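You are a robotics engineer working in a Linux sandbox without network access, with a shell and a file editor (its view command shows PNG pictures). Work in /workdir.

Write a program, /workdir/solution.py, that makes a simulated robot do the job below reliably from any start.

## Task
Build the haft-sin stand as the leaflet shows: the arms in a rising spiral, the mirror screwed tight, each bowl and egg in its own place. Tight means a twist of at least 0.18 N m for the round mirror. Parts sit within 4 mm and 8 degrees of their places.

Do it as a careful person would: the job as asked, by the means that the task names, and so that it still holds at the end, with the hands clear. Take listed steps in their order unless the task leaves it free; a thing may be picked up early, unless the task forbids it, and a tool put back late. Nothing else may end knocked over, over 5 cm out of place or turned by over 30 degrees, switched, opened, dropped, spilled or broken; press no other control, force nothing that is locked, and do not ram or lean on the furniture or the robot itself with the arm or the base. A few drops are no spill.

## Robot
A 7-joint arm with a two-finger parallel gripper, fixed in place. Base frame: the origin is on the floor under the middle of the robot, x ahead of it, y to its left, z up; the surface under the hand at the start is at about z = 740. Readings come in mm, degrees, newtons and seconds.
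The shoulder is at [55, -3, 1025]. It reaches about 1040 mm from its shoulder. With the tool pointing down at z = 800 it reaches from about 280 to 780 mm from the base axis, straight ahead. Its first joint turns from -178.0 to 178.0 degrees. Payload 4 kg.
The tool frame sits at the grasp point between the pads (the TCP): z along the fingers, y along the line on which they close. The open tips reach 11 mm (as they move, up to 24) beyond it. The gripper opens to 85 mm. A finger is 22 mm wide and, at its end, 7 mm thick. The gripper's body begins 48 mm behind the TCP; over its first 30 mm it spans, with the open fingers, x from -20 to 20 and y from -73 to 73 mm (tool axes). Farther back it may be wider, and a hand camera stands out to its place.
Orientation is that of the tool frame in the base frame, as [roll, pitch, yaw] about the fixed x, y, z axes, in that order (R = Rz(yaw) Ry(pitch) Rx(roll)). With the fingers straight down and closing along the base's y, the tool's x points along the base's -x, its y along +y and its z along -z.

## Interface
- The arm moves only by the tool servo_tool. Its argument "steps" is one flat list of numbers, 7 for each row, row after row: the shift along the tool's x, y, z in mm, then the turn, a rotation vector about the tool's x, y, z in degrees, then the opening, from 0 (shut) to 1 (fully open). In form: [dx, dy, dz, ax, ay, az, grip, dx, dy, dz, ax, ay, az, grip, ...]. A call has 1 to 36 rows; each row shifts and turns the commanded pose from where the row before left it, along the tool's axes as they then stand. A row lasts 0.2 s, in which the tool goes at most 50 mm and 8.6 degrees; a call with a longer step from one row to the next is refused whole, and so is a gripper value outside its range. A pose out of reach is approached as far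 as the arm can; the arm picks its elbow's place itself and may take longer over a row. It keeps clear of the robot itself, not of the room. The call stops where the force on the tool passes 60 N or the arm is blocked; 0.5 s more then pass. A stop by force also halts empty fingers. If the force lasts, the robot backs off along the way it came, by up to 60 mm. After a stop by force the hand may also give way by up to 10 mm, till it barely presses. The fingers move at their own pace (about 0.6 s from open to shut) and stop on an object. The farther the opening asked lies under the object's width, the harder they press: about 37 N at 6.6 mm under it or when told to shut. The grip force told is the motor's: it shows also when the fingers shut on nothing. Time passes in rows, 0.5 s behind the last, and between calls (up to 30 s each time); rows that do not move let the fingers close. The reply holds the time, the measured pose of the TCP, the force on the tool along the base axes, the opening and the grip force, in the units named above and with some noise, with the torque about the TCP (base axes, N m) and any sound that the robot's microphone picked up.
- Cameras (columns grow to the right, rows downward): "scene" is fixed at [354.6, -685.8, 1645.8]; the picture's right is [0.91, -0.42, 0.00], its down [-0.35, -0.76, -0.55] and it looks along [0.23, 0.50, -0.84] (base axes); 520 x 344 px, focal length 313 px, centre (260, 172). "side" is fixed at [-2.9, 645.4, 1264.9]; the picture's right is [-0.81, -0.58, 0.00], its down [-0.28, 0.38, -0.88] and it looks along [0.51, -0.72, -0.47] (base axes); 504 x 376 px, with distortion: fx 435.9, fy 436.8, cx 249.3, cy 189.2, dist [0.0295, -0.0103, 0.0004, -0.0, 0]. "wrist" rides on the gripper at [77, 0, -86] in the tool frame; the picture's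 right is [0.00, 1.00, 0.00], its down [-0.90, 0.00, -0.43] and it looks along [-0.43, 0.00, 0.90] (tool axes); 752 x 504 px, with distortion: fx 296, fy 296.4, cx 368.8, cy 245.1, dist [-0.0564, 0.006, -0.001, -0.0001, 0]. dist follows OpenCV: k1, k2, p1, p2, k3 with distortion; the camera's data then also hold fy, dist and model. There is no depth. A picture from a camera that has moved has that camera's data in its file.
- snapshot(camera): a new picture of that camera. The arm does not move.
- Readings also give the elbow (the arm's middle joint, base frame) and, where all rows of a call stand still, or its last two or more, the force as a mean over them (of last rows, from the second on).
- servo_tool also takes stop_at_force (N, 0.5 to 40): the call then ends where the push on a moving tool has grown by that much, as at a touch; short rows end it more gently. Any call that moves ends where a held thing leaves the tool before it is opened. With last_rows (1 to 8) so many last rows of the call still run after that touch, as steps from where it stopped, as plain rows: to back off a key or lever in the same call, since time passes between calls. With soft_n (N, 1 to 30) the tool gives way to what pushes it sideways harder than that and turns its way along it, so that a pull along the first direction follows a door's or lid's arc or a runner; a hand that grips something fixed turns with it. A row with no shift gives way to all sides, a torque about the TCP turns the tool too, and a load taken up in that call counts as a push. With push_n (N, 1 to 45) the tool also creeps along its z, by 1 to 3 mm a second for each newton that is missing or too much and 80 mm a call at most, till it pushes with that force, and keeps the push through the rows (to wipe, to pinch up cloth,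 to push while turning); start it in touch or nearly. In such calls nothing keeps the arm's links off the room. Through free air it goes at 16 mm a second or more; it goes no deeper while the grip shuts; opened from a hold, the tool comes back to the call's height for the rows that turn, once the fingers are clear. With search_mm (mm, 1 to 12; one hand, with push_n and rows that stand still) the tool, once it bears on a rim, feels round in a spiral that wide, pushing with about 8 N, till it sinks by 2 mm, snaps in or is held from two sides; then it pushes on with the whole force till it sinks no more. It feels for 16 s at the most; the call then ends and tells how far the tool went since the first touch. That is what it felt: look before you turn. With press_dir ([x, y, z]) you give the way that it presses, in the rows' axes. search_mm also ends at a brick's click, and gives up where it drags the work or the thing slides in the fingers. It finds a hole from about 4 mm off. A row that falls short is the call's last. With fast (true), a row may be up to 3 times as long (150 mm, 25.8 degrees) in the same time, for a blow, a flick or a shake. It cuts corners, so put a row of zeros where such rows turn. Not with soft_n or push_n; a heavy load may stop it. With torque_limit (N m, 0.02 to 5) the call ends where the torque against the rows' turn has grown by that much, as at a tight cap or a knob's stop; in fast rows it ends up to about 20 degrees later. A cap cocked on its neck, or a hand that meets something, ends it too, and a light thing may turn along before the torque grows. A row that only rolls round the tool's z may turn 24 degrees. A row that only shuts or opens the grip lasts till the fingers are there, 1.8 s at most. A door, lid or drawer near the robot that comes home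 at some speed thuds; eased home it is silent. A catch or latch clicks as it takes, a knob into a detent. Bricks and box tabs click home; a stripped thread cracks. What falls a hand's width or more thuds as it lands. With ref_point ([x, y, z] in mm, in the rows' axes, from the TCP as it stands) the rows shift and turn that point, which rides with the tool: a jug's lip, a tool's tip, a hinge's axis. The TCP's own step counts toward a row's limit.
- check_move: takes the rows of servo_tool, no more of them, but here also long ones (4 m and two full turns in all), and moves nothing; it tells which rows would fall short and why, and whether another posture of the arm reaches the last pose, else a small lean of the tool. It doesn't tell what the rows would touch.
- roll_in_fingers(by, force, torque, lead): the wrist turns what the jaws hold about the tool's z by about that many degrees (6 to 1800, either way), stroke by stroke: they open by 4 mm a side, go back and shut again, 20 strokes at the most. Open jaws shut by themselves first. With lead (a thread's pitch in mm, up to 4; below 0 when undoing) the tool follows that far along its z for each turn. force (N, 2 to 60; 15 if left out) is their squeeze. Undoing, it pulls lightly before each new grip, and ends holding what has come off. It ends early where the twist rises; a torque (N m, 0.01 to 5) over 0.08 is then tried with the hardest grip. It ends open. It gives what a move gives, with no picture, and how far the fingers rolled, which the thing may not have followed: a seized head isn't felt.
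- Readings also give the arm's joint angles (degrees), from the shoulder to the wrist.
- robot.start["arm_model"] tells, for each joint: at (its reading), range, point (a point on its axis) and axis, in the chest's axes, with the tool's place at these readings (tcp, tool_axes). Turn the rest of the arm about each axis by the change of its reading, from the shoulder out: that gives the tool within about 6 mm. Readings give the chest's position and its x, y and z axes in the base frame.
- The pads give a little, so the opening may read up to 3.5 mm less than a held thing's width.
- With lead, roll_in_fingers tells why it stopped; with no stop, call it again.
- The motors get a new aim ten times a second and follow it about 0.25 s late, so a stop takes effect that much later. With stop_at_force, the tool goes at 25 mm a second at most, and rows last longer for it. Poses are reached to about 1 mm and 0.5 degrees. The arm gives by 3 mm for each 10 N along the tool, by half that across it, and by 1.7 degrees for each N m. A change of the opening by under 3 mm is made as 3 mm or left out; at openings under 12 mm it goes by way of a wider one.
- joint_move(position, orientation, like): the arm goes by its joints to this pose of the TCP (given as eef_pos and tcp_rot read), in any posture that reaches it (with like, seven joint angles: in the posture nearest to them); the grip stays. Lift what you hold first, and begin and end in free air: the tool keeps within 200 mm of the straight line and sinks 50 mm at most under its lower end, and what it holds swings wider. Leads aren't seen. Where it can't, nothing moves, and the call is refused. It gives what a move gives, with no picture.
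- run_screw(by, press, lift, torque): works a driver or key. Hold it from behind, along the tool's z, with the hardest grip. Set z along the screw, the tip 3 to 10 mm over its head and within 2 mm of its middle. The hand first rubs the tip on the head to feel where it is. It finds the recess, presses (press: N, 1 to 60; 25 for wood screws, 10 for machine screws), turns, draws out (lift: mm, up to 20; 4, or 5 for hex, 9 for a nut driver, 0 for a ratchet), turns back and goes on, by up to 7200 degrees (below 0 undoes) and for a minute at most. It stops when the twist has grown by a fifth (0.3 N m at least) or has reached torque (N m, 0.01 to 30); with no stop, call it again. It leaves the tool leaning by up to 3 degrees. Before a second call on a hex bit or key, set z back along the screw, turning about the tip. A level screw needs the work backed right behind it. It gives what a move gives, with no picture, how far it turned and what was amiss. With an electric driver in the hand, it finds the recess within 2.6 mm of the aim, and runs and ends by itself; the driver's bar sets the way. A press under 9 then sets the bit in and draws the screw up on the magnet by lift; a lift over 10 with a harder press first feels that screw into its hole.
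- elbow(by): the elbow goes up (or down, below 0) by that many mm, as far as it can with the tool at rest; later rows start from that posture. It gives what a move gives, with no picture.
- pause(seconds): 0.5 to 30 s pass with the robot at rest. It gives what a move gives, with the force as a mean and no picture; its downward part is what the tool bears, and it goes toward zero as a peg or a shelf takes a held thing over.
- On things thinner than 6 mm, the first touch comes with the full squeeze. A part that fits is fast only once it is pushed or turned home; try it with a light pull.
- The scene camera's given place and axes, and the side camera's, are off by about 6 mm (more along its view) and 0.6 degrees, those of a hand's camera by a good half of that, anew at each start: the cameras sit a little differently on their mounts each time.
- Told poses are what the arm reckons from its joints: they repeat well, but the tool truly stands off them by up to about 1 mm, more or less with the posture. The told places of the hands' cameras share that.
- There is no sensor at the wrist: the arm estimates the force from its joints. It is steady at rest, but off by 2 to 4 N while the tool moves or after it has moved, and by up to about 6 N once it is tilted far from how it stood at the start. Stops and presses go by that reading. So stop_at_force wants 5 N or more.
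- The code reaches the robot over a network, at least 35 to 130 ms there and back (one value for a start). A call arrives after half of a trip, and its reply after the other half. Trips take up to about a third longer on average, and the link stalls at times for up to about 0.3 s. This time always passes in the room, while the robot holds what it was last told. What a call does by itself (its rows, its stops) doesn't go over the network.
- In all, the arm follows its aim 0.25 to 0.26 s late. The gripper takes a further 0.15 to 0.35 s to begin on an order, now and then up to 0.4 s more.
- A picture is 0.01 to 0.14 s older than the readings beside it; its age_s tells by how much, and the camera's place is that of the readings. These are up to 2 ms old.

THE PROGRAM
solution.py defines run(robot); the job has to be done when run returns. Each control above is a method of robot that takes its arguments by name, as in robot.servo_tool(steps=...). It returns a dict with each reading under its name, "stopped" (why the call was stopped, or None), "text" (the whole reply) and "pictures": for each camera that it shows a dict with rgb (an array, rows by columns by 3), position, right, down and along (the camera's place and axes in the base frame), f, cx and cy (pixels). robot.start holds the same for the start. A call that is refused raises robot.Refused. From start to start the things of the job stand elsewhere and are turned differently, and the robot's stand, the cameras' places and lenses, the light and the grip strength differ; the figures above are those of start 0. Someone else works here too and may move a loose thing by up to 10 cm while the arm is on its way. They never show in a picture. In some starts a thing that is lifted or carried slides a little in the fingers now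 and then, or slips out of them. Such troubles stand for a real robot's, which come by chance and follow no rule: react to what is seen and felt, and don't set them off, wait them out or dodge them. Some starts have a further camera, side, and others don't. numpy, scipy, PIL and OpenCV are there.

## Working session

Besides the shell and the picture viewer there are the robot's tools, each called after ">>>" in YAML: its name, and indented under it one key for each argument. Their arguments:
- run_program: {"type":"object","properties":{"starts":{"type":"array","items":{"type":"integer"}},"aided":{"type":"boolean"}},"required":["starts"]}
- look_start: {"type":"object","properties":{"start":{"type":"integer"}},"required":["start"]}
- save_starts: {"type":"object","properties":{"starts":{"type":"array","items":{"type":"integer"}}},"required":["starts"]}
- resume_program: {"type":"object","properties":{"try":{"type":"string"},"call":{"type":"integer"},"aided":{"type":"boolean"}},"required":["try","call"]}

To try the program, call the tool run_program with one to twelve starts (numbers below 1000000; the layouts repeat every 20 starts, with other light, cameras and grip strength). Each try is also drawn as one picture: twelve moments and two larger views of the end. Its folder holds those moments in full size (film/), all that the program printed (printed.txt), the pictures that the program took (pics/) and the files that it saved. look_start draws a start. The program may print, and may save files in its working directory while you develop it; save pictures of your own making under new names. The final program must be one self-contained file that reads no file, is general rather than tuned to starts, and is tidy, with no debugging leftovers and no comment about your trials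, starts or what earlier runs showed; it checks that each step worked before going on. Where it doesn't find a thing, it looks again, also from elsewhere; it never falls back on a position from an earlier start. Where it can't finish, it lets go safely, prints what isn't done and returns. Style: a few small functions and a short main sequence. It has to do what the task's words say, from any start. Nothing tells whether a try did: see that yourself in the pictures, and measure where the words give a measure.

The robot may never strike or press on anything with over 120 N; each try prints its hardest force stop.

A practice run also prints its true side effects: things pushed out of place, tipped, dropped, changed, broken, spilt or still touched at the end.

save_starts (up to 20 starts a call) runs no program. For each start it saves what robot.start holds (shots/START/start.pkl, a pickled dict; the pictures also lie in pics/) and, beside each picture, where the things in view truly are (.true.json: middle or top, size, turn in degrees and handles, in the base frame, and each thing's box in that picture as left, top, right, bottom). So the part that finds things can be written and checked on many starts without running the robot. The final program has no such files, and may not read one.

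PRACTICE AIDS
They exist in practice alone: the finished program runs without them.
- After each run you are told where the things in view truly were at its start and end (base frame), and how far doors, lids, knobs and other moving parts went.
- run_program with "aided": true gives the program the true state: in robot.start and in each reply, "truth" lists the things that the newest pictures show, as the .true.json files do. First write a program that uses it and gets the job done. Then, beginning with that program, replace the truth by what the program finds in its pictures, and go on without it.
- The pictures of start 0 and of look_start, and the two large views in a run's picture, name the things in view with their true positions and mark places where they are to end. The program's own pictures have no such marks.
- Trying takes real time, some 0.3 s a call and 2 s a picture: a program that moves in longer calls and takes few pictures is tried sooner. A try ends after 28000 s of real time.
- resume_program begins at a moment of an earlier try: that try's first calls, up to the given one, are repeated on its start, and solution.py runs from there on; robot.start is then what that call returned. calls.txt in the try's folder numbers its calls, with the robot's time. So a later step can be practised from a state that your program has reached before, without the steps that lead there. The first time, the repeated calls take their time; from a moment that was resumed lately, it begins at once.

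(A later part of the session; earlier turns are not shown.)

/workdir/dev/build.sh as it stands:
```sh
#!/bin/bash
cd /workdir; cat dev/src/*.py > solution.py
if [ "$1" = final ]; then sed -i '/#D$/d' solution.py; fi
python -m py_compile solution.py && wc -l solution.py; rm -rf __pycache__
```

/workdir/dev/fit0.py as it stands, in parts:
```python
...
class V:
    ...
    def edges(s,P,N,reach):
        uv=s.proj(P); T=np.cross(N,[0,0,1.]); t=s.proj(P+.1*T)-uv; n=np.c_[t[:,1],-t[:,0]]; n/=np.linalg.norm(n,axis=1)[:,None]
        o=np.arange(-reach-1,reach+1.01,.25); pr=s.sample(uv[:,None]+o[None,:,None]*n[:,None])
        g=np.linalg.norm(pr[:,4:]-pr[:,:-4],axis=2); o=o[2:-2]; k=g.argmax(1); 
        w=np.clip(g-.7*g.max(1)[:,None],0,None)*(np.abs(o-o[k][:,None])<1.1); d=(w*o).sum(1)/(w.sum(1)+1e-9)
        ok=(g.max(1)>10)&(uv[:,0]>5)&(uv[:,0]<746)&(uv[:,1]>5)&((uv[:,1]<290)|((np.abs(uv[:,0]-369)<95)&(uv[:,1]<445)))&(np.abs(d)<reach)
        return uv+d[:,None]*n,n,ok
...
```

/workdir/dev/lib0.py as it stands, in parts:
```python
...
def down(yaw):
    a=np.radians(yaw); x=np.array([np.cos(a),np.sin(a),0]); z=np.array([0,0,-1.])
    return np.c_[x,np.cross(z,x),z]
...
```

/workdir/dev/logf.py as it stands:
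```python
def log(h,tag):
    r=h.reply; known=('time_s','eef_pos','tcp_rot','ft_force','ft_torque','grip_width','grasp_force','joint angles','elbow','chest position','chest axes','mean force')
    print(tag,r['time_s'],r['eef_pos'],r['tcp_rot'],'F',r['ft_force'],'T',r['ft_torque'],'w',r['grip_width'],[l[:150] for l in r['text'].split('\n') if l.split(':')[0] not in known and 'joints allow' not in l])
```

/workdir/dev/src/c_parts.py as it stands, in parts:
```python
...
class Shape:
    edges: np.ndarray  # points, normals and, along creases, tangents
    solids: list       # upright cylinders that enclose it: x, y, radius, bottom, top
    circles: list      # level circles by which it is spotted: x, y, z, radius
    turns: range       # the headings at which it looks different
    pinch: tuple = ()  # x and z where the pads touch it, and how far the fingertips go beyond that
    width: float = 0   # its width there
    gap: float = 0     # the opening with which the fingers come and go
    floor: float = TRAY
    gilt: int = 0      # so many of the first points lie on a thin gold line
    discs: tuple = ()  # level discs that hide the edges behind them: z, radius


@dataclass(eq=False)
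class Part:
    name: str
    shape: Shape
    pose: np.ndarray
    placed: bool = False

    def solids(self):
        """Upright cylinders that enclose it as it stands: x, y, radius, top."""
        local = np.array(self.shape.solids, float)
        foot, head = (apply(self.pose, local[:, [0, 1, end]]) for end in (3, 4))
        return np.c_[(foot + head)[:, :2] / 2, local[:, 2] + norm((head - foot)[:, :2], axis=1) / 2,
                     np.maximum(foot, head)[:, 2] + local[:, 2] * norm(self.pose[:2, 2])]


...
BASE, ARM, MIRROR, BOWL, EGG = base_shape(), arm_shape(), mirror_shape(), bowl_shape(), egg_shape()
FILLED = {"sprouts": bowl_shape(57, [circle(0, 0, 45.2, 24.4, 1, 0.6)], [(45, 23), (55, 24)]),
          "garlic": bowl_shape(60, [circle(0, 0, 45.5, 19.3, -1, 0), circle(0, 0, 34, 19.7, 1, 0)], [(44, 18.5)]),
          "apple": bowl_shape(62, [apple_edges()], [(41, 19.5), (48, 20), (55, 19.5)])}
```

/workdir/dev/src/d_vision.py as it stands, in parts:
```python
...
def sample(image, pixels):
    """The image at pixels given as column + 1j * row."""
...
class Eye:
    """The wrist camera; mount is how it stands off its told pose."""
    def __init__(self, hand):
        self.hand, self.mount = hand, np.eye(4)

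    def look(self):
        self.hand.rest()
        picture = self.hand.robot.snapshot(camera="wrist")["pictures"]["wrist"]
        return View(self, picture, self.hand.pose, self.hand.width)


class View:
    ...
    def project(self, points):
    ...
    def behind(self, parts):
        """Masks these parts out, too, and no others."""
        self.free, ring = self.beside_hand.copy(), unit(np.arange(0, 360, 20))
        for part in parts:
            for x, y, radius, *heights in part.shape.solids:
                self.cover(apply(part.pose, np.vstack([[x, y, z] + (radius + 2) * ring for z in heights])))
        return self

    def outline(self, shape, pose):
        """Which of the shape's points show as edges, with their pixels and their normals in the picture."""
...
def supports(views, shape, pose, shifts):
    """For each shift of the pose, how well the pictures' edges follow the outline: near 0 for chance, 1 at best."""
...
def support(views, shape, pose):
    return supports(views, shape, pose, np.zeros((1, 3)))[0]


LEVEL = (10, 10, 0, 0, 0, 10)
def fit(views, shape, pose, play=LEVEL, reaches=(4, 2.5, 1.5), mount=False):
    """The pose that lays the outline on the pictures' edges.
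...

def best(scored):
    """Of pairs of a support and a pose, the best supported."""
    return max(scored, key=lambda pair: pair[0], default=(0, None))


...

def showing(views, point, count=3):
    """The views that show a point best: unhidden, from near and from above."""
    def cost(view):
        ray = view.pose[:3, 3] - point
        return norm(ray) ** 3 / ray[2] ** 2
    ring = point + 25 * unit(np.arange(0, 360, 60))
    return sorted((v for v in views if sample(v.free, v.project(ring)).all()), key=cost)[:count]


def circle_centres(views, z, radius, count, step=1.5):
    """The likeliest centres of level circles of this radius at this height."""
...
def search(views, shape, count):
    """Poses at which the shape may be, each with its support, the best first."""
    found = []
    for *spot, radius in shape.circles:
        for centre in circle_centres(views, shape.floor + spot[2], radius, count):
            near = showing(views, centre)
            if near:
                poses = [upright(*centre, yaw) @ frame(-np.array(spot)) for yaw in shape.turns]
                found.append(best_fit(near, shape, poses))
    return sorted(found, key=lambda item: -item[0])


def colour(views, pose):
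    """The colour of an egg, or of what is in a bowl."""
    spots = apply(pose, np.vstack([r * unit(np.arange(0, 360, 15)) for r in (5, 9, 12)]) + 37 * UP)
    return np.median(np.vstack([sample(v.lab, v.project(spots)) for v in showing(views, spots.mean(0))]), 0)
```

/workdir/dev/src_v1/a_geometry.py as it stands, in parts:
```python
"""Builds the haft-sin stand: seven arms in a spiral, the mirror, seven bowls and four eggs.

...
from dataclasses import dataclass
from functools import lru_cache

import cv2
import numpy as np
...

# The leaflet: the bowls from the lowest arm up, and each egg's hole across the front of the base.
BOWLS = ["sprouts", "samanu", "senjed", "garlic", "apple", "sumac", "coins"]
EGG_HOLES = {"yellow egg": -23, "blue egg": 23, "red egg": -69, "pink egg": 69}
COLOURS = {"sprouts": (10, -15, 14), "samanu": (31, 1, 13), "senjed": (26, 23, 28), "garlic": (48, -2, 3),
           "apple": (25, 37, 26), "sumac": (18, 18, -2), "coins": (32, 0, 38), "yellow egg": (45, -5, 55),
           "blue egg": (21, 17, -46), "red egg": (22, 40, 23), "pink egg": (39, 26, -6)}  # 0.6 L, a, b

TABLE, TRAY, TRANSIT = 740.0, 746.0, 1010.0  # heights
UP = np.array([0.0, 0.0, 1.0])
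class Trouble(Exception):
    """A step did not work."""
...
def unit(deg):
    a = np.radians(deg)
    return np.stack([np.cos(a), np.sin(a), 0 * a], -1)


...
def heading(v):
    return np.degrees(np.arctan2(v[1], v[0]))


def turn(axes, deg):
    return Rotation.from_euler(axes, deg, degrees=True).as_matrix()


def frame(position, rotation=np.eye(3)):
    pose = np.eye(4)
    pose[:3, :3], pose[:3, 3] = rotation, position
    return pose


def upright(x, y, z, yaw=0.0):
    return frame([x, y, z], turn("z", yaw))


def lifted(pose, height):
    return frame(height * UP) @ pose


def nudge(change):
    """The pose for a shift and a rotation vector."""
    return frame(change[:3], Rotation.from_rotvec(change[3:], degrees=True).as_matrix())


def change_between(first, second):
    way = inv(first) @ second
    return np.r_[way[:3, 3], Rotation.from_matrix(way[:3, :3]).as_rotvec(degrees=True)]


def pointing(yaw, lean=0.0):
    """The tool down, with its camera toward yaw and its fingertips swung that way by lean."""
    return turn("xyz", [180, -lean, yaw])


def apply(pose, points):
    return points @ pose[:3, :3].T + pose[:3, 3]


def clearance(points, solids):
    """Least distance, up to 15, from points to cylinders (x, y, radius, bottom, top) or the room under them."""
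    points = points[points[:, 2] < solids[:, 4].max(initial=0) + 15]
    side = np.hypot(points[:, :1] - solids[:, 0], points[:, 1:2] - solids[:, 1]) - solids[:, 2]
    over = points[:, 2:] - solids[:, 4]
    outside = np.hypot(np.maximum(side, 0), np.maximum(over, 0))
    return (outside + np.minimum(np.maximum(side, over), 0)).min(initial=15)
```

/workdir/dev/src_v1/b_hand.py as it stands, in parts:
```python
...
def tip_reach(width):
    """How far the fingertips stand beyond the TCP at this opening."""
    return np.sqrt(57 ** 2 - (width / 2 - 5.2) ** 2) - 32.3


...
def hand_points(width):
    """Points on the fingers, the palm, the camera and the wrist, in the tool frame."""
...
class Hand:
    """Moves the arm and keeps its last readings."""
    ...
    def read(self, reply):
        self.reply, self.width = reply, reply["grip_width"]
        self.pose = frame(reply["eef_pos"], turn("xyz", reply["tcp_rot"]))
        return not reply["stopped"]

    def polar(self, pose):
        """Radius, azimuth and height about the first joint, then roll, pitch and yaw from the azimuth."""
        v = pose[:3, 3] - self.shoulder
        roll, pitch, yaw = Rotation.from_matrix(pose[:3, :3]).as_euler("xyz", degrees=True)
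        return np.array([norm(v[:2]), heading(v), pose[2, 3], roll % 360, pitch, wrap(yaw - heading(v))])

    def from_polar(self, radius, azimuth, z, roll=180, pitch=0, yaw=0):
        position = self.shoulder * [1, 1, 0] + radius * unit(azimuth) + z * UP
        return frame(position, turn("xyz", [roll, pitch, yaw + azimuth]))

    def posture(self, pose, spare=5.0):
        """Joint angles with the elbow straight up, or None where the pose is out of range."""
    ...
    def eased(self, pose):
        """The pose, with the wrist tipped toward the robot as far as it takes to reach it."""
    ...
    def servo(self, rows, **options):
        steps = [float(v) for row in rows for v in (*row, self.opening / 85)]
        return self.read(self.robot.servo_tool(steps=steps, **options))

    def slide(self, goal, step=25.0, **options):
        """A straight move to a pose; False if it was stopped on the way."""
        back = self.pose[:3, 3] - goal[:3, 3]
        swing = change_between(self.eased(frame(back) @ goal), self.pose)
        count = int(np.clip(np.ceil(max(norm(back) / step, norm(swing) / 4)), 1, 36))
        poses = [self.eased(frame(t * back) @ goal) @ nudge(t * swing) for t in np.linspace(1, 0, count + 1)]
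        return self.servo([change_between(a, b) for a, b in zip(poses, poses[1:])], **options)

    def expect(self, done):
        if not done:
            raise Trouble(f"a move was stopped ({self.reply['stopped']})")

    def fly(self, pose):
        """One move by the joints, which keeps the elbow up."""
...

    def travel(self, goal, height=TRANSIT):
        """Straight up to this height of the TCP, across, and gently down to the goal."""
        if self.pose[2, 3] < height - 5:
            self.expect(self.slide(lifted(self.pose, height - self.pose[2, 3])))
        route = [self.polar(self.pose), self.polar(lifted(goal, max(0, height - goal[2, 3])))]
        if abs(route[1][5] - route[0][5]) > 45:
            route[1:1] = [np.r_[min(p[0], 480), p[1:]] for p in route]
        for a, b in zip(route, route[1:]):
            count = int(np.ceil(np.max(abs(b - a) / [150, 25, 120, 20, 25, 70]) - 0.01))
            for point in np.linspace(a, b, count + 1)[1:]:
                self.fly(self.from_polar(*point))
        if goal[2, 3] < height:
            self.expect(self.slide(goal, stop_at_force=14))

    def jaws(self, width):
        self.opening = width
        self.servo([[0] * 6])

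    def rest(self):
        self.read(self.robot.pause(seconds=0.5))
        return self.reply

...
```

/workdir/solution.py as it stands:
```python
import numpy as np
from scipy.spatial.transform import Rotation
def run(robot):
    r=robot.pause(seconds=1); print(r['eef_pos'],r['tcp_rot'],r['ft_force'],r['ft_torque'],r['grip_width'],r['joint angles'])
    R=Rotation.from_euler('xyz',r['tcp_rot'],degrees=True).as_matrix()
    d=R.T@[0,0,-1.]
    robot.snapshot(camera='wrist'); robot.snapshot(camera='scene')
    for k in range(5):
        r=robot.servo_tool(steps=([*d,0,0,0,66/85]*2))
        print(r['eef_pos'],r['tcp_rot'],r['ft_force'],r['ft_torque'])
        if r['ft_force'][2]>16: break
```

```bash
cd /workdir/dev; python - <<'E'
p='src/a_geometry.py'; s=open(p).read()
s=s.replace("from functools import lru_cache\n","from functools import lru_cache\nfrom itertools import cycle, product\n")
s=s.replace("TABLE, TRAY, TRANSIT = 740.0, 746.0, 1010.0  # heights","TABLE, TRAY, SLAB, TRANSIT = 740.0, 746.0, 762.0, 1010.0  # heights")
s=s.replace('''def turn(axes''','''def tilt(pose):
    return np.degrees(np.arccos(np.clip(pose[2, 2], -1, 1)))


def turn(axes''')
a=s.index('def clearance')
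s=s[:a]+'''def apart(first, second):
    return norm(first[:3, 3] - second[:3, 3])


def beside(points, solids):
    """The level distances from points to upright cylinders: x, y, radius, top."""
    return np.hypot(points[:, :1] - solids[:, 0], points[:, 1:2] - solids[:, 1]) - solids[:, 2]


def clearance(points, solids):
    """The least distance, up to 15, from the points to the cylinders or the room under them."""
    points = points[points[:, 2] < solids[:, 3].max(initial=0) + 15]
    side, over = beside(points, solids), points[:, 2:] - solids[:, 3]
    outside = np.hypot(np.maximum(side, 0), np.maximum(over, 0))
    return (outside + np.minimum(np.maximum(side, over), 0)).min(initial=15)


def headroom(points, solids, margin=30):
    """How far the points have to rise to be well over the slab, and over the cylinders within margin."""
    under = np.where(beside(points, solids) < margin, solids[:, 3], 0).max(1, initial=SLAB)
    return max(0, (under + 15 - points[:, 2]).max())

'''
open(p,'w').write(s)

p='src/b_hand.py'; s=open(p).read()
a=s.index('    def travel'); b=s.index('    def jaws')
s=s[:a]+'''    def route(self, stations, steps):
        """Poses from station to station, at most these steps apart; both are in polar form."""
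        points = stations[:1]
        for a, b in zip(stations, stations[1:]):
            points += list(np.linspace(a, b, int(np.ceil(np.max(abs(b - a) / steps) + 0.99)))[1:])
        return [self.from_polar(*point) for point in points]

    def rise(self, height):
        if self.pose[2, 3] < height - 3:
            self.expect(self.slide(lifted(self.pose, height - self.pose[2, 3]), 15))

    def travel(self, goal, height=TRANSIT):
        """Straight up to this height of the TCP, across, and gently down to the goal."""
        self.rise(height)
        stations = [self.polar(self.pose), self.polar(lifted(goal, max(0, height - goal[2, 3])))]
        if abs(stations[1][5] - stations[0][5]) > 45:
            stations[1:1] = [np.r_[min(p[0], 480), p[1:]] for p in stations]
        for pose in self.route(stations, [150, 25, 120, 20, 25, 70])[1:]:
            self.fly(pose)
        if goal[2, 3] < height:
            self.expect(self.slide(goal, stop_at_force=14))

'''+s[b:]
open(p,'w').write(s)

p='src/c_parts.py'; s=open(p).read()
s=s.replace('''    pose: np.ndarray
    placed: bool = False
''','''    pose: np.ndarray = None  # None while it is not found
    placed: bool = False

    def on_tray(self):
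        return tilt(self.pose) < 7 and abs(self.pose[2, 3] - TRAY) < 2.5
''')
s=s.replace('''    discs: tuple = ()  # level discs that hide the edges behind them: z, radius
''','''    discs: tuple = ()  # level discs that hide the edges behind them: z, radius

    def spot(self, pose):
        return apply(pose, np.array(self.circles[0][:3]))

    def lowest(self, pose):
        return apply(pose, self.edges[0])[:, 2].min()
''')
open(p,'w').write(s)

p='src/d_vision.py'; s=open(p).read()
a=s.index('def best('); b=s.index('def showing')
s=s[:a]+'''def ranked(scored):
    """Pairs of a support and a pose, the best supported first."""
    return sorted(scored, key=lambda pair: -pair[0])


def lattice(span, step=1.5, heights=(0,)):
    steps = np.arange(-span, span + 0.1, step)
    return np.stack(np.meshgrid(steps, steps, heights), -1).reshape(-1, 3)


def best_fit(views, shape, poses, shifts=lattice(0), play=LEVEL, reaches=(4, 2.5, 1.5), starts=1):
    """Fits from the likeliest of these poses and their shifts; gives the support and the pose."""
    scores = np.array([supports(views, shape, pose, shifts) for pose in poses])
    likeliest = [frame(shifts[scores[i].argmax()]) @ poses[i] for i in np.argsort(-scores.max(1))[:starts]]
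    fits = [fit(views, shape, pose, play, reaches[k:]) for pose in likeliest for k in (0, 1)]
    return ranked((support(views, shape, pose), pose) for pose in fits)[0]


def free_fit(views, shape, centre, step, starts):
    """The support and the pose of a part that lies near this centre in any way."""
    tilts = [0] if shape is ARM else range(0, 181, 20)
    yaws = range(0, 360, 5 if shape is ARM else 24)
    poses = [frame(centre, turn("ZX", angles)) @ frame(-shape.spot(np.eye(4))) for angles in product(yaws, tilts)]
    return best_fit(views, shape, poses, lattice(3 * step, step, (-2 * step, 0, 2 * step)), (8, 8, 8, 12, 12, 8),
                    (6, 4, 2.5, 1.5), starts)


'''+s[b:]
s=s.replace("    return sorted(found, key=lambda item: -item[0])","    return ranked(found)")
s=s.replace("    return np.median(np.vstack([sample(v.lab, v.project(spots)) for v in showing(views, spots.mean(0))]), 0)",
"    near = showing(views, spots.mean(0)) or views\n    return np.median(np.vstack([sample(view.lab, view.project(spots)) for view in near]), 0)")
open(p,'w').write(s)
E
cat > src/e_scene.py <<'E'


# ---------------------------------------------------------------- where the parts are

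class Scene:
    """Finds the parts and keeps their poses."""

    def __init__(self, hand):
        self.hand, self.eye = hand, Eye(hand)
        self.base, self.mirror = Part("the base", BASE), Part("the mirror", MIRROR)
        self.arms = [Part("an arm", ARM) for _ in BOWLS]
        self.bowls = [Part(name, FILLED.get(name, BOWL)) for name in BOWLS]
        self.eggs = [Part(name, EGG) for name in EGG_HOLES]
        self.parts = [*self.arms, self.mirror, *self.bowls, *self.eggs]
        self.radii = cycle((500, 560, 450))  # each survey is taken from elsewhere

    def known(self, without=None):
        return [p for p in [self.base, *self.parts] if p.pose is not None and p is not without]

    def solids(self, without, near, within=190):
        solids = np.vstack([p.solids() for p in self.known(without)])
        return solids[norm(solids[:, :2] - near[:2, 3], axis=1) < within]

    def off_slab(self, points):
        """The least distance from these points to the slab."""
        beyond = abs(apply(inv(self.base.pose), points) - [50, 0, 0]) - [110, 95, 22]
        return norm(np.maximum(beyond, 0), axis=1).min()

    def room(self, part, pose):
        """How far the part would keep from the others at this pose."""
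        mine = Part("", part.shape, pose).solids()
        return (beside(mine, self.solids(part, pose)) - mine[:, 2:3]).min(initial=50)

    def place_of(self, part):
        """Where the mirror, a bowl or an egg belongs, in the frame of the base."""
        if part in self.bowls:
            ring = inv(self.base.pose) @ self.arms[self.bowls.index(part)].pose @ frame([82, 0, 7])
            return frame(ring[:3, 3])
        return frame([137, EGG_HOLES[part.name], 12] if part in self.eggs else [0, 0, 136])

    def survey(self):
        """Pictures of the whole table in front of the robot."""
        radius, views = next(self.radii), []
        azimuths = np.linspace(-60, 100, 9) + (radius - 500) / 8
        for k in range(9)[::1 if self.hand.polar(self.hand.pose)[1] < 20 else -1]:
            self.hand.travel(self.hand.from_polar(radius, azimuths[k], 1080, pitch=(-5, -30)[k % 2]), 1080)
            views.append(self.eye.look())
        return views

    def views_of(self, point, stations):
        """Pictures of a point from stations: the hand's yaw, its lean and its distance."""
        views = []
        for yaw, lean, distance in stations:
            rotation = pointing(heading(point - self.hand.shoulder) + yaw, lean)
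            pose = self.hand.eased(frame(point - rotation @ [30, 0, distance], rotation))
            self.hand.travel(lifted(pose, headroom(apply(pose, hand_points(85)), self.solids(None, pose), 50)))
            views.append(self.eye.look())
        return views

    def move_stand(self, pose):
        for part in self.parts:
            if part.placed:
                part.pose = pose @ inv(self.base.pose) @ part.pose
        self.base.pose = pose

    def calibrate(self, views):
        """Finds the base, and by its outline how the camera sits on the hand."""
        trials = []
        for _, pose in search(views, BASE, 20)[:5]:
            self.eye.mount, near = np.eye(4), showing(views, pose[:3, 3], 4)
            if near:
                pose = fit(near, BASE, pose, reaches=(8, 6, 4, 2.5, 1.5), mount=True)
                trials.append((support(near, BASE, pose), pose, self.eye.mount, near))
        print("D base", np.round([t[0] for t in trials], 2))  #D
        if not trials or ranked(trials)[0][0] < 0.6:
            raise Trouble("the base is not to be seen")
        _, self.base.pose, self.eye.mount, near = ranked(trials)[0]
        near += self.views_of(apply(self.base.pose, np.array([70, 0, 22])),
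                              [(0, 15, 260), (80, 0, 190), (155, 10, 200), (0, 0, 190), (-80, 0, 190),
                               (-155, 10, 300), (-90, 20, 300)])
        self.base.pose = fit(near, BASE, self.base.pose, reaches=(8, 6, 4, 2.5, 1.5, 1.5), mount=True)
        print("D calibrated", xy(self.base.pose), change_between(np.eye(4), self.eye.mount), np.round([support([v], BASE, self.base.pose) for v in near], 2).tolist())  #D
        if min(support([view], BASE, self.base.pose) for view in near[-7:]) < 0.55:
            raise Trouble("the base has moved while it was measured")
        self.eye.calibrated = True

    def check_base(self, view):
        """Measures the base anew, as far as it shows; it has to be about where it was."""
        views = [view.behind(self.known())]
        if len(view.outline(BASE, self.base.pose)[0]) > 60:
            score, pose = best_fit(views, BASE, [self.base.pose], play=(0.08, 0.08, 0, 0, 0, 0.04))
            loose, moved = best_fit(views, BASE, [pose], play=(2, 2, 0, 0, 0, 0.7), reaches=(6, 4, 2.5, 1.5))
            print("D   base", len(view.outline(BASE, self.base.pose)[0]), round(score, 2), change_between(self.base.pose, pose)[[0, 1, 5]], round(loose, 2), change_between(self.base.pose, moved)[[0, 1, 5]])  #D
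            if score < max(0.4, loose - 0.15):
                raise Trouble("the base is not where it was")
            self.move_stand(pose)

    def inspect(self):
        """Measures the base and what is on it; False if the base is not about where it was."""
        views = self.views_of(apply(self.base.pose, np.array([30, 0, 90])),
                              [(90, 10, 200), (0, 25, 200), (0, 0, 230), (-90, 10, 200)])
        score, pose = best_fit([view.behind(self.known()) for view in views], BASE, [self.base.pose], lattice(4.5))
        print("D inspect", round(score, 2), change_between(self.base.pose, pose)[[0, 1, 5]])  #D
        if score < 0.6:
            return False
        self.move_stand(pose)
        if all(arm.placed for arm in self.arms):
            for arm, bowl in zip(self.arms, self.bowls):
                if not bowl.placed:
                    self.measure_arm(views, arm)
            for part in [self.mirror, *self.bowls, *self.eggs]:
                self.check_place(views, part)
        return True

    def from_above(self, views, part):
        """The views, without what stands higher on the stand than this part."""
        higher = [p for p in self.parts if p.placed and p.pose[2, 3] > part.pose[2, 3] + 8]
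        return [view.behind(higher) for view in views]

    def measure_arm(self, views, arm):
        """An arm has some play on the post, so its ring may stand a little aside."""
        score, pose = best_fit(self.from_above(views, arm), ARM, [arm.pose], play=(1, 1, 0, 0, 1, 4),
                               reaches=(8, 4, 2.5, 1.5))
        print("D   arm", round(score, 2), change_between(arm.pose, pose))  #D
        if score < 0.3:
            raise Trouble("an arm is not in its place")
        arm.pose = pose

    def check_place(self, views, part):
        """Settles whether a part that was last known near its place sits in it."""
        goal = self.base.pose @ self.place_of(part)
        if part.pose is not None and apart(part.pose, goal) < 45:
            part.pose, part.placed = goal, False
            poses = [goal @ upright(0, 0, 0, yaw) for yaw in part.shape.turns]
            score, part.pose = best_fit(self.from_above(views, part), part.shape, poses, play=(2, 2, 2, 0, 0, 5))
            part.placed = score > 0.4 and apart(part.pose, goal) < 3.5
            print("D   sits", part.name, round(score, 2), change_between(goal, part.pose)[:3])  #D

    def is_vacant(self, point):
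        """Whether a stray part might lie here: in reach, before the leaflet, and not where another one is."""
        return (apply(inv(self.base.pose), point)[0] > -135 and 280 < norm((point - self.hand.shoulder)[:2]) < 900
                and all(norm(p.shape.spot(p.pose) - point) > 20 for p in self.known()))

    def find_strays(self, views, shape, parts, hints):
        """Looks for these parts wherever and however they may lie, and measures them from near by."""
        for view in views:
            view.behind(self.known())
        centres = [c for z in range(754, 930, 14) for c in circle_centres(views, z, shape.circles[0][3], 4)]
        for view in views:
            view.behind([])
        guesses = [free_fit(showing(views, centre), shape, centre, 3, 1)
                   for centre in centres + [shape.spot(pose) for pose in hints]
                   if self.is_vacant(centre) and showing(views, centre)]
        tried = []
        for score, pose in ranked(guesses):
            centre, missing = shape.spot(pose), [part for part in parts if part.pose is None]
            if not missing or score < 0.3 or len(tried) > len(parts) + 2:
                return
            if self.is_vacant(centre) and all(norm(centre - other) > 20 for other in tried):
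                tried.append(centre)
                near = self.views_of(centre, [(90, -10, 150), (0, 15, 150), (-90, -10, 150)])
                fits = [(*free_fit(near, part.shape, centre, 2, 5), part) for part in missing]
                print("D   stray", round(score, 2), centre, [(round(f[0], 2), f[2].name, shape.spot(f[1]).round(1).tolist(), round(f[1][2, 3], 1), round(tilt(f[1]))) for f in fits])  #D
                score, pose, part = ranked(fits)[0]
                if score > 0.45 and self.is_vacant(shape.spot(pose)):
                    part.pose = pose
                    if part.on_tray():
                        part.pose = upright(*pose[:2, 3], TRAY, heading(pose[:, 0]))

    def find_loose(self, views, shape, parts):
        """Finds these parts, all of one kind. One that has changed its place is looked at closely."""
        before, hints = [p.pose for p in parts if p.pose is not None], []
        for part in parts:
            part.pose = None
        for score, pose in search(views, shape, 30):
            part = next((p for p in parts if p.pose is None), None)
            if part and score > 0.4 and self.room(part, pose) > -4 and self.off_slab(pose[None, :3, 3]) > 0:
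                print("D", part.name[-3:], round(score, 2), xy(pose), end="; ")  #D
                if self.first_look or any(apart(pose, old) < 3 for old in before):
                    part.pose = pose
                else:
                    hints.append(pose)
        print()  #D
        missing = [p for p in parts if p.pose is None]
        if missing:
            self.find_strays(views, shape, missing, before + hints)

    def tell_apart(self, views, parts):
        """Gives the bowls, or the eggs, the poses at which their colours are."""
        poses = [p.pose for p in parts if p.pose is not None]
        misfit = [[norm(colour(views, pose) - COLOURS[p.name]) * (tilt(pose) < 40 or p.shape is EGG)
                   for pose in poses] for p in parts]
        for part in parts:
            part.pose = None
        for i, j in zip(*linear_sum_assignment(np.square(misfit))):
            parts[i].pose = poses[j]
            print("D", parts[i].name, round(misfit[i][j]), end="; ")  #D
        print()  #D

    def find_all(self):
        """Looks for the base and for all loose parts."""
        views, self.first_look = self.survey(), not self.eye.calibrated
        if self.first_look:
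            self.calibrate(views)
        elif not self.inspect():
            for _, pose in search(views, BASE, 20)[:1]:
                self.move_stand(pose)
            if not self.inspect():
                raise Trouble("the base is not to be seen")
        for shape, group in (ARM, self.arms), (EGG, self.eggs), (BOWL, self.bowls), (MIRROR, [self.mirror]):
            loose = [p for p in group if not p.placed]
            if loose:
                self.find_loose(views, shape, loose)
            if loose and shape in (EGG, BOWL):
                self.tell_apart(views, loose)
E
sed -i 's/        self.hand, self.mount = hand, np.eye(4)/        self.hand, self.mount, self.calibrated = hand, np.eye(4), False/' src/d_vision.py
cat > src/f_job.py <<'E'


# ---------------------------------------------------------------- planning a grasp

def grasp(shape, side=0, lean=0, depth=None):
    """The tool's pose in the frame of a part that it holds."""
    x, z, depth = *shape.pinch[:2], depth or shape.pinch[2]
    rotation = pointing(side, lean)
    z = max(z, 1.5 - depth * rotation[2, 2] + 11 * abs(rotation[2, 0]))
    return frame([x, 0, z] + (depth - tip_reach(shape.width)) * rotation[:, 2], rotation)


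def grasps(shape):
    leans = [0] if shape is MIRROR else range(-40, 41, 5) if shape is ARM else range(-24, 25, 6)
    return [grasp(shape, side, lean) for side in ((0, 180) if shape is ARM else (0,)) for lean in leans]


def slanting_grasps(shape):
    """Further grasps, for a part that has fallen over."""
    leans = [] if shape is ARM else range(50 if shape is MIRROR else 0, 180, 10)
    return [grasp(shape, 90, sign * lean, 5) for lean in leans for sign in (-1, 1)]


def run_in(part, pose):
    """From how high above this pose the part has to come straight down; it may have to clear the post."""
    return max(22, 895 - pose[2, 3]) if part.shape in (ARM, MIRROR) and pose[2, 3] > 774 else 22


def awkwardness(scene, part, pose, hold):
    """The cost of holding the part at this pose and of going straight up from there; inf if it can't be done."""
    hand, tool = scene.hand, pose @ hold
    if tool[2, 2] > -0.45 or not (hand.posture(tool) and hand.posture(lifted(tool, run_in(part, pose)), 3)):
        return np.inf
    points, solids = hand_points(part.shape.gap), scene.solids(part, tool)
    shut = apply(tool, hand_points(part.shape.width))
    if shut[:, 2].min() < part.shape.lowest(pose) + 1 or scene.off_slab(np.vstack([shut, apply(tool, points)])) < 2:
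        return np.inf
    way = [hand.eased(lifted(tool, height)) for height in (0, 30, 70, 120)]
    room = min(apply(tool, points[points[:, 2] < -45])[:, 2].min() - SLAB,
               *(clearance(apply(p, points), solids) for p in way))
    overhang = (points @ tool[:3, :3].T @ (-scene.base.pose[:3, 0] - 0.36 * UP)).max()  # toward the leaflet
    leaning = 180 - tilt(tool) + norm(change_between(tool, way[-1])[3:])
    return np.inf if room < 1.5 else max(0, 9 - room) ** 2 + 0.3 * (max(0, overhang - 35) + leaning)


def cheapest(options):
    return min(options, key=lambda option: option[0], default=(np.inf, None))


def easiest(scene, part, pose, hold, yaw=0):
    """The cost and the pose of the easiest among the turns of the part that come to the same.

    Other things being equal, it is the one that has the hand nearest to this yaw.
    """
    poses = [pose @ upright(0, 0, 0, spin) for spin in range(0, 360, max(10, part.shape.turns.stop))]
    return cheapest((awkwardness(scene, part, p, hold) + 0.005 * abs(scene.hand.polar(p @ hold)[5] - yaw), p)
                    for p in poses)


def costs(scene, parts, goals):
    """For each part, goal and grasp the cost of the move."""
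    holds = grasps(parts[0].shape)
    picks = [[easiest(scene, part, part.pose, hold)[0] for hold in holds] for part in parts]
    puts = [[easiest(scene, parts[0], goal, hold)[0] for hold in holds] for goal in goals]
    return np.array(picks)[:, None] + np.array(puts)


def parking(scene, part, hold, spots):
    """The cost and the pose of the best way to set a part down at one of the spots.

    If it can't be turned upright at once, it is laid with its top toward the robot, for the next grasp.
    """
    shape, options = part.shape, []
    turns = product((0, 180), [0]) if shape is ARM else product(range(0, 360, 30), (0, 75))
    for angles, spot in product(turns, spots):
        pose = spot @ frame([0, 0, 0], turn("ZX", angles)) @ frame([-shape.pinch[0], 0, 0])
        pose = lifted(pose, TRAY - shape.lowest(pose))
        radius, azimuth = scene.hand.polar(spot)[:2]
        if scene.room(part, pose) > 6:
            extra = 0.1 * abs(radius - 520) + 3 * angles[1] + 50 * pose[:3, 2] @ unit(azimuth)
            options.append((awkwardness(scene, part, pose, hold) + extra, pose))
    return cheapest(options)


# ---------------------------------------------------------------- handling the parts

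class Handler:
    """Picks parts up, carries them and sets them down."""

    def __init__(self, robot):
        self.hand = Hand(robot)
        self.scene = Scene(self.hand)
        self.look = self.scene.eye.look
        self.holding, self.held = None, None  # the part in the fingers, and its pose in the tool frame
        self.spots = []                       # where arms lay; parts can be set down there

    def locate(self, part, views):
        score, pose = best_fit(views, part.shape, [part.pose], lattice(6 / len(views)))
        print("D   locate", round(score, 2), round(support(views[-1:], part.shape, pose), 2), change_between(part.pose, pose)[[0, 1, 5]])  #D
        part.pose = pose if support(views[-1:], part.shape, pose) > 0.33 else None
        if part.pose is None:
            raise Trouble(f"{part.name} is not where it was")

    def pick(self, part, hold, yaw=0):
        """Comes down on the part in stages, with a look at each, and grips it."""
        hand, shape = self.hand, part.shape
        cost, part.pose = easiest(self.scene, part, part.pose, hold, yaw)
        print("D pick", part.name, round(cost, 1), hand.polar(part.pose @ hold).round(), hand.reply["time_s"])  #D
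        hand.jaws(85)
        hand.travel(lifted(part.pose @ hold, 85))
        views = [self.look()]
        self.locate(part, views)
        hand.jaws(shape.gap)
        for height in 48, 0:
            hand.slide(lifted(part.pose @ hold, height), 4, stop_at_force=10)
            views.append(self.look())
            self.locate(part, views)
        if apart(hand.pose, part.pose @ hold) > 9:
            raise Trouble(f"the fingers do not get down to {part.name}")
        hand.expect(hand.slide(lifted(part.pose @ hold, max(0, (hand.pose - part.pose @ hold)[2, 3] - 1.5)), 1))
        hand.jaws(0)
        print("D   grip", hand.width, hand.reply["grasp_force"], change_between(part.pose @ hold, hand.pose))  #D
        if abs(hand.width - shape.width) > 3.5:
            raise Trouble(f"the fingers did not get {part.name}")
        self.holding, self.held = part, inv(hold)
        if shape is ARM and part.on_tray():
            self.spots.append(part.pose @ frame([shape.pinch[0], 0, 0]))

    def check_hold(self):
        """Measures how the upright part lies in the fingers, and gives the picture."""
        part, view = self.holding, self.look()
        pose, pivot = view.tool @ self.held, frame([part.shape.pinch[0], 0, part.shape.pinch[1]])
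        swing = 5 * (part.shape is ARM)
        slips = [pose @ pivot @ nudge([0, 0, z, 0, 5 * k, 0]) @ inv(pivot)
                 for z in np.arange(-14, 3, 1.5) for k in range(-swing, swing + 1)]
        score, part.pose = best_fit([view], part.shape, slips, lattice(3), (1.5, 0.5, 1.5, 0, swing, 0), starts=4)
        print("D   hold", round(score, 2), change_between(pose, part.pose)[[0, 1, 2, 4]], self.hand.width)  #D
        if score < 0.28 or abs(self.hand.width - part.shape.width) > 5:
            raise Trouble(f"{part.name} is not held well")
        self.held = inv(view.tool) @ part.pose
        return view

    def carry(self, goal):
        """Takes the held part to this pose, over the table and as low as the things on the way allow."""
        hand, part, tool = self.hand, self.holding, goal @ inv(self.held)
        body = np.vstack([hand_points(part.shape.width), apply(self.held, part.shape.edges[0, ::10])])
        solids, margin = self.scene.solids(part, tool, np.inf), 30 if self.scene.arms[0].placed else 110
        first, last = hand.polar(hand.pose), hand.polar(tool)
        bend = first + (last - first) * (0.3 if first[0] < last[0] else 0.7)
        bend = [min(bend[0], 660), bend[1], min(first[2], last[2])]
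        way = hand.route([first, np.r_[bend, first[3:]], np.r_[bend, last[3:]], last], [50, 5, np.inf, 20, 25, 40])
        for _ in range(2):
            way = [lifted(pose, headroom(apply(hand.eased(pose), body), solids, margin)) for pose in way]
        heights = [max(pose[2, 3] for pose in way[max(0, k - 1):k + 2]) for k in range(len(way))]
        print("D   carry", np.round(heights).astype(int).tolist())  #D
        hand.rise(heights[0])
        for pose, height in zip(way[1:], heights[1:]):
            hand.fly(lifted(pose, height - pose[2, 3]))
            drop_test(self, part, [p is pose for p in way].index(True) / (len(way) - 1))  #D
        hand.expect(hand.slide(tool, stop_at_force=14))

    def lower(self, goal):
        """Lowers the held part slowly till it bears on something; gives how far that is above the goal."""
        hand, tool = self.hand, goal @ inv(self.held)
        while (above := hand.pose[2, 3] - tool[2, 3]) > -6:
            stage = above - 34 if above > 46 else 12 if above > 23 else -12
            if not hand.slide(lifted(tool, stage), 1, stop_at_force=9):
                break
        print("D   lower", round(hand.pose[2, 3] - tool[2, 3], 1), change_between(tool, hand.pose), hand.reply["ft_force"], bool(hand.reply["stopped"]))  #D
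        if hand.width < self.holding.shape.width / 2:
            raise Trouble(f"{self.holding.name} has slipped out")
        return hand.pose[2, 3] - tool[2, 3]

    def let_go(self, part, rise=60):
        self.holding = None
        self.hand.jaws(part.shape.gap)
        self.hand.expect(self.hand.slide(lifted(self.hand.pose, rise), 10))

    def set_down(self):
        """Puts the held part on a free spot of the tray."""
        part = self.holding
        cost, pose = parking(self.scene, part, inv(self.held), self.spots)
        if np.isinf(cost):
            raise Trouble(f"there is no spot to set {part.name} down")
        print("D   park", round(cost), round(tilt(pose)), self.hand.polar(pose @ inv(self.held)).round())  #D
        self.carry(lifted(pose, 25))
        self.lower(pose)
        part.pose = pose
        self.let_go(part)

    def move_to_tray(self, part):
        """Takes a part that has fallen, or lies too far off, to a handier spot."""
        picks = [(easiest(self.scene, part, part.pose, hold)[0], hold)
                 for hold in grasps(part.shape) + slanting_grasps(part.shape)]
        cost, hold = cheapest((cost + parking(self.scene, part, inv(inv(hold)), self.spots)[0], hold)
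                              for cost, hold in picks if np.isfinite(cost))
        if np.isinf(cost):
            raise Trouble(f"there is no way to grasp {part.name}")
        self.pick(part, hold)
        self.set_down()

    def fetch(self, part, goal):
        """Picks the part up in a grasp that suits the goal; if there is none, it is first set down nearer."""
        if part.pose is None:
            raise Trouble(f"{part.name} is not to be seen")
        options = costs(self.scene, [part], [goal])[0, 0]
        if np.isinf(options.min()):
            self.move_to_tray(part)
            options = costs(self.scene, [part], [goal])[0, 0]
        if np.isinf(options.min()):
            raise Trouble(f"there is no way to put {part.name} in its place")
        hold = grasps(part.shape)[options.argmin()]
        self.pick(part, hold, self.hand.polar(easiest(self.scene, part, goal, hold)[1] @ hold)[5])

    def clear_hand(self):
        """Sets down what is still held, and raises the open hand."""
        hand = self.hand
        hand.rest()
        if self.holding and hand.width > self.holding.shape.width / 2:
            self.set_down()
        self.holding = None
        if not hand.opening:
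            hand.jaws(min(85, hand.width + 20))
        hand.rise(TRANSIT)
        hand.jaws(85)


# ---------------------------------------------------------------- building the stand

class Builder(Handler):
    tight = False

    def insert(self, place):
        """Brings the held part to a place, given in the frame of the base, and seats it."""
        hand, part, base = self.hand, self.holding, self.scene.base
        rise = run_in(part, base.pose @ place)
        print("D insert", hand.polar(base.pose @ place @ inv(self.held)).round(), round(awkwardness(self.scene, part, base.pose @ place, inv(self.held)), 1))  #D
        self.carry(lifted(base.pose @ place, rise))
        self.scene.check_base(self.check_hold())
        goal = base.pose @ place
        for _ in range(2):
            hand.expect(hand.slide(lifted(goal @ inv(self.held), rise), 2))
        print("D   hover", change_between(lifted(base.pose @ place @ inv(self.held), rise), hand.pose))  #D
        drop_test(self, part, 2)  #D
        if part.shape is ARM:
            hand.slide(lifted(goal @ inv(self.held), rise - 30), 1, stop_at_force=9)
            drop_test(self, part, 3)  #D
            self.check_hold()
            if tilt(part.pose) > 5:
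                raise Trouble("an arm catches on the post")
        for _ in range(3):
            if self.lower(goal) < 4.5:
                self.holding, part.pose = None, base.pose @ place
                return
            hand.servo([[0] * 6] * 3, push_n=8, search_mm=4, press_dir=(-hand.pose[2, :3]).tolist())
            print("D   search", str(hand.reply["stopped"])[:150])  #D
            goal[:2, 3] = (hand.pose @ self.held)[:2, 3]
        raise Trouble(f"{part.name} does not go home")

    def add(self, part, place):
        """Takes a part to its place on the stand, and looks whether it sits there."""
        base = self.scene.base
        self.fetch(part, base.pose @ place)
        self.insert(inv(base.pose) @ easiest(self.scene, part, base.pose @ place, inv(self.held))[1])
        self.let_go(part)
        score, pose = best_fit([self.look()], part.shape, [part.pose], play=(2, 2, 0, 0, 0, 3))
        print("D   placed", round(score, 2), change_between(part.pose, pose))  #D
        part.placed = score > 0.3 and apart(pose, part.pose) < 3.5
        if not part.placed:
            raise Trouble(f"{part.name} does not sit in its place")

    def add_arm(self, level):
        """The arm for this level is chosen so that the remaining ones are within reach, too."""
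        scene, places = self.scene, [upright(0, 0, 36 + 14 * k, k * 360 / 7) for k in range(level, 7)]
        arms = scene.arms[level:]
        if any(arm.pose is None for arm in arms):
            raise Trouble("an arm is not to be seen")
        table = costs(scene, arms, [scene.base.pose @ place for place in places]).min(2)
        arm = arms[linear_sum_assignment(np.minimum(table, 1000 - np.arange(len(arms))).T)[1][0]]
        scene.arms.remove(arm)
        scene.arms.insert(level, arm)
        self.add(arm, places[0])

    def wound_back(self, pose):
        """Of the mirror's two alike poses, the one from which the wrist can turn it clockwise the farther."""
        yaw = self.hand.polar(pose @ grasp(MIRROR))[5]
        return pose if -15 < yaw <= 165 else pose @ upright(0, 0, 0, 180)

    def stroke(self, free):
        """Turns the mirror clockwise by up to half a turn; True if the twist rises by 0.4 N m.

        free collects the twist that is read while it still turns freely.
        """
        hand, left, step = self.hand, min(180, self.hand.polar(self.hand.pose)[5] + 165), 30
        while left > 1:
            step = min(step, left)
            hand.expect(hand.servo([[0, 0, 0, 0, 0, step / 4]] * 4, push_n=4))
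            left -= step
            twist = hand.twist(3)
            if len(free) > 8 and twist > np.median(free) + 0.15:
                twist = hand.twist(10)
            rise = twist - np.median(free) if len(free) > 8 else 0
            print("D %.2f" % twist, end=" ")  #D
            if rise > 0.4:
                return True
            step = 8 if rise > 0.15 else 30
            free.append(twist)
        return False

    def leave_mirror(self):
        """Lets go, rises clear of the disc, and looks by how much the mirror has lagged behind the fingers."""
        mirror, gripped = self.scene.mirror, self.hand.pose @ self.held
        foot = upright(*self.scene.base.pose[:2, 3], gripped[2, 3], heading(gripped[:, 0]))
        self.let_go(mirror, 82)
        poses = [foot @ upright(0, 0, 0, lag) for lag in range(-10, 51, 5)]
        score, pose = best_fit([self.look()], MIRROR, poses, play=(1, 1, 1, 0, 0, 10))
        lag = change_between(foot, pose)[5]
        mirror.pose, mirror.placed = foot @ upright(0, 0, 0, lag), score > 0.3
        print("D   mirror", round(score, 2), pose[:3, 3] - foot[:3, 3], "z, lag, facing", np.array([foot[2, 3], lag, (heading(pose[:, 0]) - heading(self.scene.base.pose[:, 0])) % 180 - 90]))  #D
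        if not mirror.placed:
            raise Trouble("the mirror is not on the post")
        return lag

    def regrip_mirror(self):
        hand, tool = self.hand, self.wound_back(self.scene.mirror.pose) @ grasp(MIRROR)
        hand.travel(lifted(tool, 82), tool[2, 3] + 82)
        hand.jaws(MIRROR.gap)
        hand.expect(hand.slide(tool, 4, stop_at_force=10))
        hand.jaws(0)
        if abs(hand.width - MIRROR.width) > 3.5:
            raise Trouble("the fingers did not get the mirror")
        self.held = inv(grasp(MIRROR))

    def add_mirror(self):
        """Sets the mirror on the stud and screws it down.

        It counts as tight on two signs in a row: the twist has risen, or the fingers have slipped round it.
        """
        mirror, base, free, signs = self.scene.mirror, self.scene.base, [], 0
        for _ in range(16):
            if mirror.placed:
                self.regrip_mirror()
            else:
                goal = self.wound_back(base.pose @ upright(0, 0, 138, 168))  # so that it ends facing the front
                self.fetch(mirror, goal)
                self.insert(inv(base.pose) @ goal)
            new = self.stroke(free) + int(self.leave_mirror() > 15)
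            signs = signs + new if new else 0
            if signs > 1:
                self.tight = True
                return
        raise Trouble("the mirror does not get tight")

    def check_stand(self):
        if not self.scene.inspect():
            raise Trouble("the base is not where it was")

    def build(self):
        """Does what is still to do, in the leaflet's order."""
        scene = self.scene
        for level in range(7):
            if not scene.arms[level].placed:
                self.add_arm(level)
        if not self.tight:
            self.add_mirror()
            self.check_stand()
        for part in scene.bowls + scene.eggs:
            if not part.placed and part.pose is not None:
                self.add(part, scene.place_of(part))
        self.check_stand()

    def undone(self):
        missing = [f"{part.name} is not in place" for part in self.scene.parts if not part.placed]
        return missing + ["the mirror is not tight"] * (not self.tight)


def run(robot):
    builder = Builder(robot)
    scene = builder.scene
    for _ in range(14):
        try:
            builder.clear_hand()
            scene.find_all()
            strays = [p for p in scene.parts if not p.placed and p.pose is not None and not p.on_tray()]
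            if strays:
                builder.move_to_tray(strays[0])
                continue
            builder.build()
            if not builder.undone():
                print("The stand is built.")
                return
        except Trouble as trouble:
            print("Trouble:", trouble)
            print("D time", builder.hand.reply["time_s"], builder.hand.pose[:3, 3], builder.hand.width)  #D
    builder.clear_hand()
    print("Not done:", "; ".join(builder.undone()))
DROPS = {}  #D
def drop_test(self, part, share):  #D
    todo = DROPS.get(part.name)  #D
    if todo and (todo[0] is None or share >= todo[0]):  #D
        if todo[0] is None:  #D
            if share == 2: todo.pop(0)  #D
            return  #D
        todo.pop(0); print("DROP", part.name, round(share, 2), (self.hand.pose @ self.held)[:3, 3])  #D
        self.hand.jaws(min(85, self.hand.width + 8)); self.hand.rest(); self.hand.slide(lifted(self.hand.pose, 40)); self.hand.jaws(0); raise Trouble("test drop")  #D
np.set_printoptions(precision=1, suppress=True, linewidth=200)  #D
def xy(p): return np.array([*p[:2, 3], heading(p[:, 0])])  #D
_log = open("log.txt", "w")  #D
_print = print  #D
def print(*a, **k):  #D
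    _print(*a, **k, file=_log, flush=True)  #D
    if a and not str(a[0]).startswith("D"): _print(*a, **k)  #D
E
sed -i 's/inv(inv(hold))/hold/' src/f_job.py; cd ..; dev/build.sh; ls dev/found*; grep -n "found" dev/v*.py | head
```

```text
1237 solution.py
dev/found40.pkl
dev/found41.pkl
dev/found42.pkl
dev/found44.pkl
dev/found45.pkl
dev/found48.pkl
dev/found51.pkl
dev/found54.pkl
dev/v2.py:17:    pickle.dump(out,open(f'/workdir/dev/found{s}.pkl','wb')); print('   t',round(time.time()-t0))
dev/v3.py:3:s=54; o=pickle.load(open(f'found{s}.pkl','rb')); eye=Eye0(); eye.mount=o['mount']; V=[view(eye,f) for f in files(f'023_start{s}')[1:]]
dev/v6.py:12:            pts,found,n=v.match(sh,P(x),reach); idx=[np.flatnonzero((sh.edges[0]==p).all(1))[0] for p in pts]; M.append((idx,found,n))
dev/v9.py:14:        return np.concatenate([((view.project(apply(guess, points)) - found) / normals).real
dev/v9.py:15:                                           for view, (points, found, normals) in zip(views, matches)])
dev/v9.py:31:    found=search(V[:9],BASE,20); print(s,xyyaw(P),[round(f[0],2) for f in found[:5]],xyyaw(found[0][1]))
dev/v9.py:34:        Q=ft(V[9:],BASE,found[0][1],reaches=(10,6,4,2.5,1.5,1.5),mount=True)
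dev/v9.py:37:        W=showing(V[:9],found[0][1][:3,3],4)
dev/v9.py:38:        Q=ft(W,BASE,found[0][1],reaches=(8,6,4,2.5,1.5),mount=True)
```

```bash
cd /workdir; dev/build.sh; wc -l dev/src/*; python -m pyflakes solution.py 2>&1 | head; grep -n "def " dev/src/f_job.py | wc -l; ls runs | tail -3
```

```text
1237 solution.py
  108 dev/src/a_geometry.py
  145 dev/src/b_hand.py
  126 dev/src/c_parts.py
  231 dev/src/d_vision.py
  215 dev/src/e_scene.py
  412 dev/src/f_job.py
 1237 total
python3.13: No module named pyflakes
35
031_start8
031_start9
032_start10
```

>>> run_program:
  starts: [16]

```text
start 16: the program ran to its end; ended at 10136 s after 4301 calls; force stops 0; side effects: none; picture: runs/033_start16/film.png
truly, at the start (base frame, mm): marble base middle [442.0, 496.0, 814.0], turned -35.0 degrees; ring arm middle [92.0, 596.0, 753.0], turned -123.0 degrees; ring arm middle [144.0, 559.0, 753.0], turned 57.0 degrees; ring arm middle [198.0, 527.0, 753.0], turned -123.0 degrees; ring arm middle [37.0, 628.0, 753.0], turned 57.0 degrees; ring arm middle [127.0, 768.0, 753.0], turned -123.0 degrees; ring arm middle [179.0, 732.0, 753.0], turned 57.0 degrees; ring arm middle [234.0, 700.0, 753.0], turned -123.0 degrees; small bowl of garlic middle [748.0, 190.0, 776.0], turned -45.0 degrees; small bowl of wheat sprouts middle [624.0, 189.0, 774.0], turned -45.0 degrees; small bowl of samanu pudding middle [626.0, 312.0, 762.0], turned -45.0 degrees; small bowl of senjed berries middle [501.0, 188.0, 766.0], turned -45.0 degrees; small bowl of apple middle [685.0, 128.0, 776.0], turned -45.0 degrees; small bowl of sumac middle [687.0, 251.0, 766.0], turned -45.0 degrees; small bowl of coins middle [563.0, 250.0, 764.0], turned -45.0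 degrees; red painted egg middle [533.0, 54.0, 773.0], turned -45.0 degrees
truly, at the end (base frame, mm): marble base middle [442.0, 496.0, 814.0], turned -35.0 degrees; ring arm middle [92.0, 596.0, 753.0], turned -123.0 degrees; ring arm middle [144.0, 559.0, 753.0], turned 57.0 degrees; ring arm middle [198.0, 527.0, 753.0], turned -123.0 degrees; ring arm middle [37.0, 628.0, 753.0], turned 57.0 degrees; ring arm middle [127.0, 768.0, 753.0], turned -123.0 degrees; ring arm middle [179.0, 732.0, 753.0], turned 57.0 degrees; ring arm middle [234.0, 700.0, 753.0], turned -123.0 degrees; small bowl of garlic middle [748.0, 190.0, 776.0], turned -45.0 degrees; small bowl of wheat sprouts middle [624.0, 189.0, 774.0], turned -45.0 degrees; small bowl of samanu pudding middle [626.0, 312.0, 762.0], turned -45.0 degrees; small bowl of senjed berries middle [501.0, 188.0, 766.0], turned -45.0 degrees; small bowl of apple middle [685.0, 128.0, 776.0], turned -45.0 degrees; small bowl of sumac middle [687.0, 251.0, 766.0], turned -45.0 degrees; small bowl of coins middle [563.0, 250.0, 764.0], turned -45.0 degrees; red painted egg middle [533.0, 54.0, 773.0], turned -45.0 degrees
Trouble: there is no way to grasp sprouts
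Trouble: there is no way to grasp sprouts
Trouble: there is no way to grasp sprouts
Trouble: there is no way to grasp sprouts
Trouble: there is no way to grasp sprouts
Trouble: there is no way to grasp sprouts
Trouble: there is no way to grasp sprouts
Trouble: there is no way to grasp sprouts
Trouble: there is no way to grasp sprouts
Trouble: there is no way to grasp sprouts
Trouble: there is no way to grasp sprouts
Trouble: there is no way to grasp sprouts
Trouble: there is no way to grasp sprouts
Trouble: there is no way to grasp sprouts
Not done: an arm is not in place; an arm is not in place; an arm is not in place; an arm is not in place; an arm is not in place; an arm is not in place; an arm is not in place; the mirror is not in place; sprouts is not in place; samanu is not in place; senjed is not in place; garlic is not in place; apple is not in place; sumac is not in place; coins is not in place; yellow egg is not in place; blue egg is not in place; red egg is not in place; pink egg is not in place; the mirror is not tight
```

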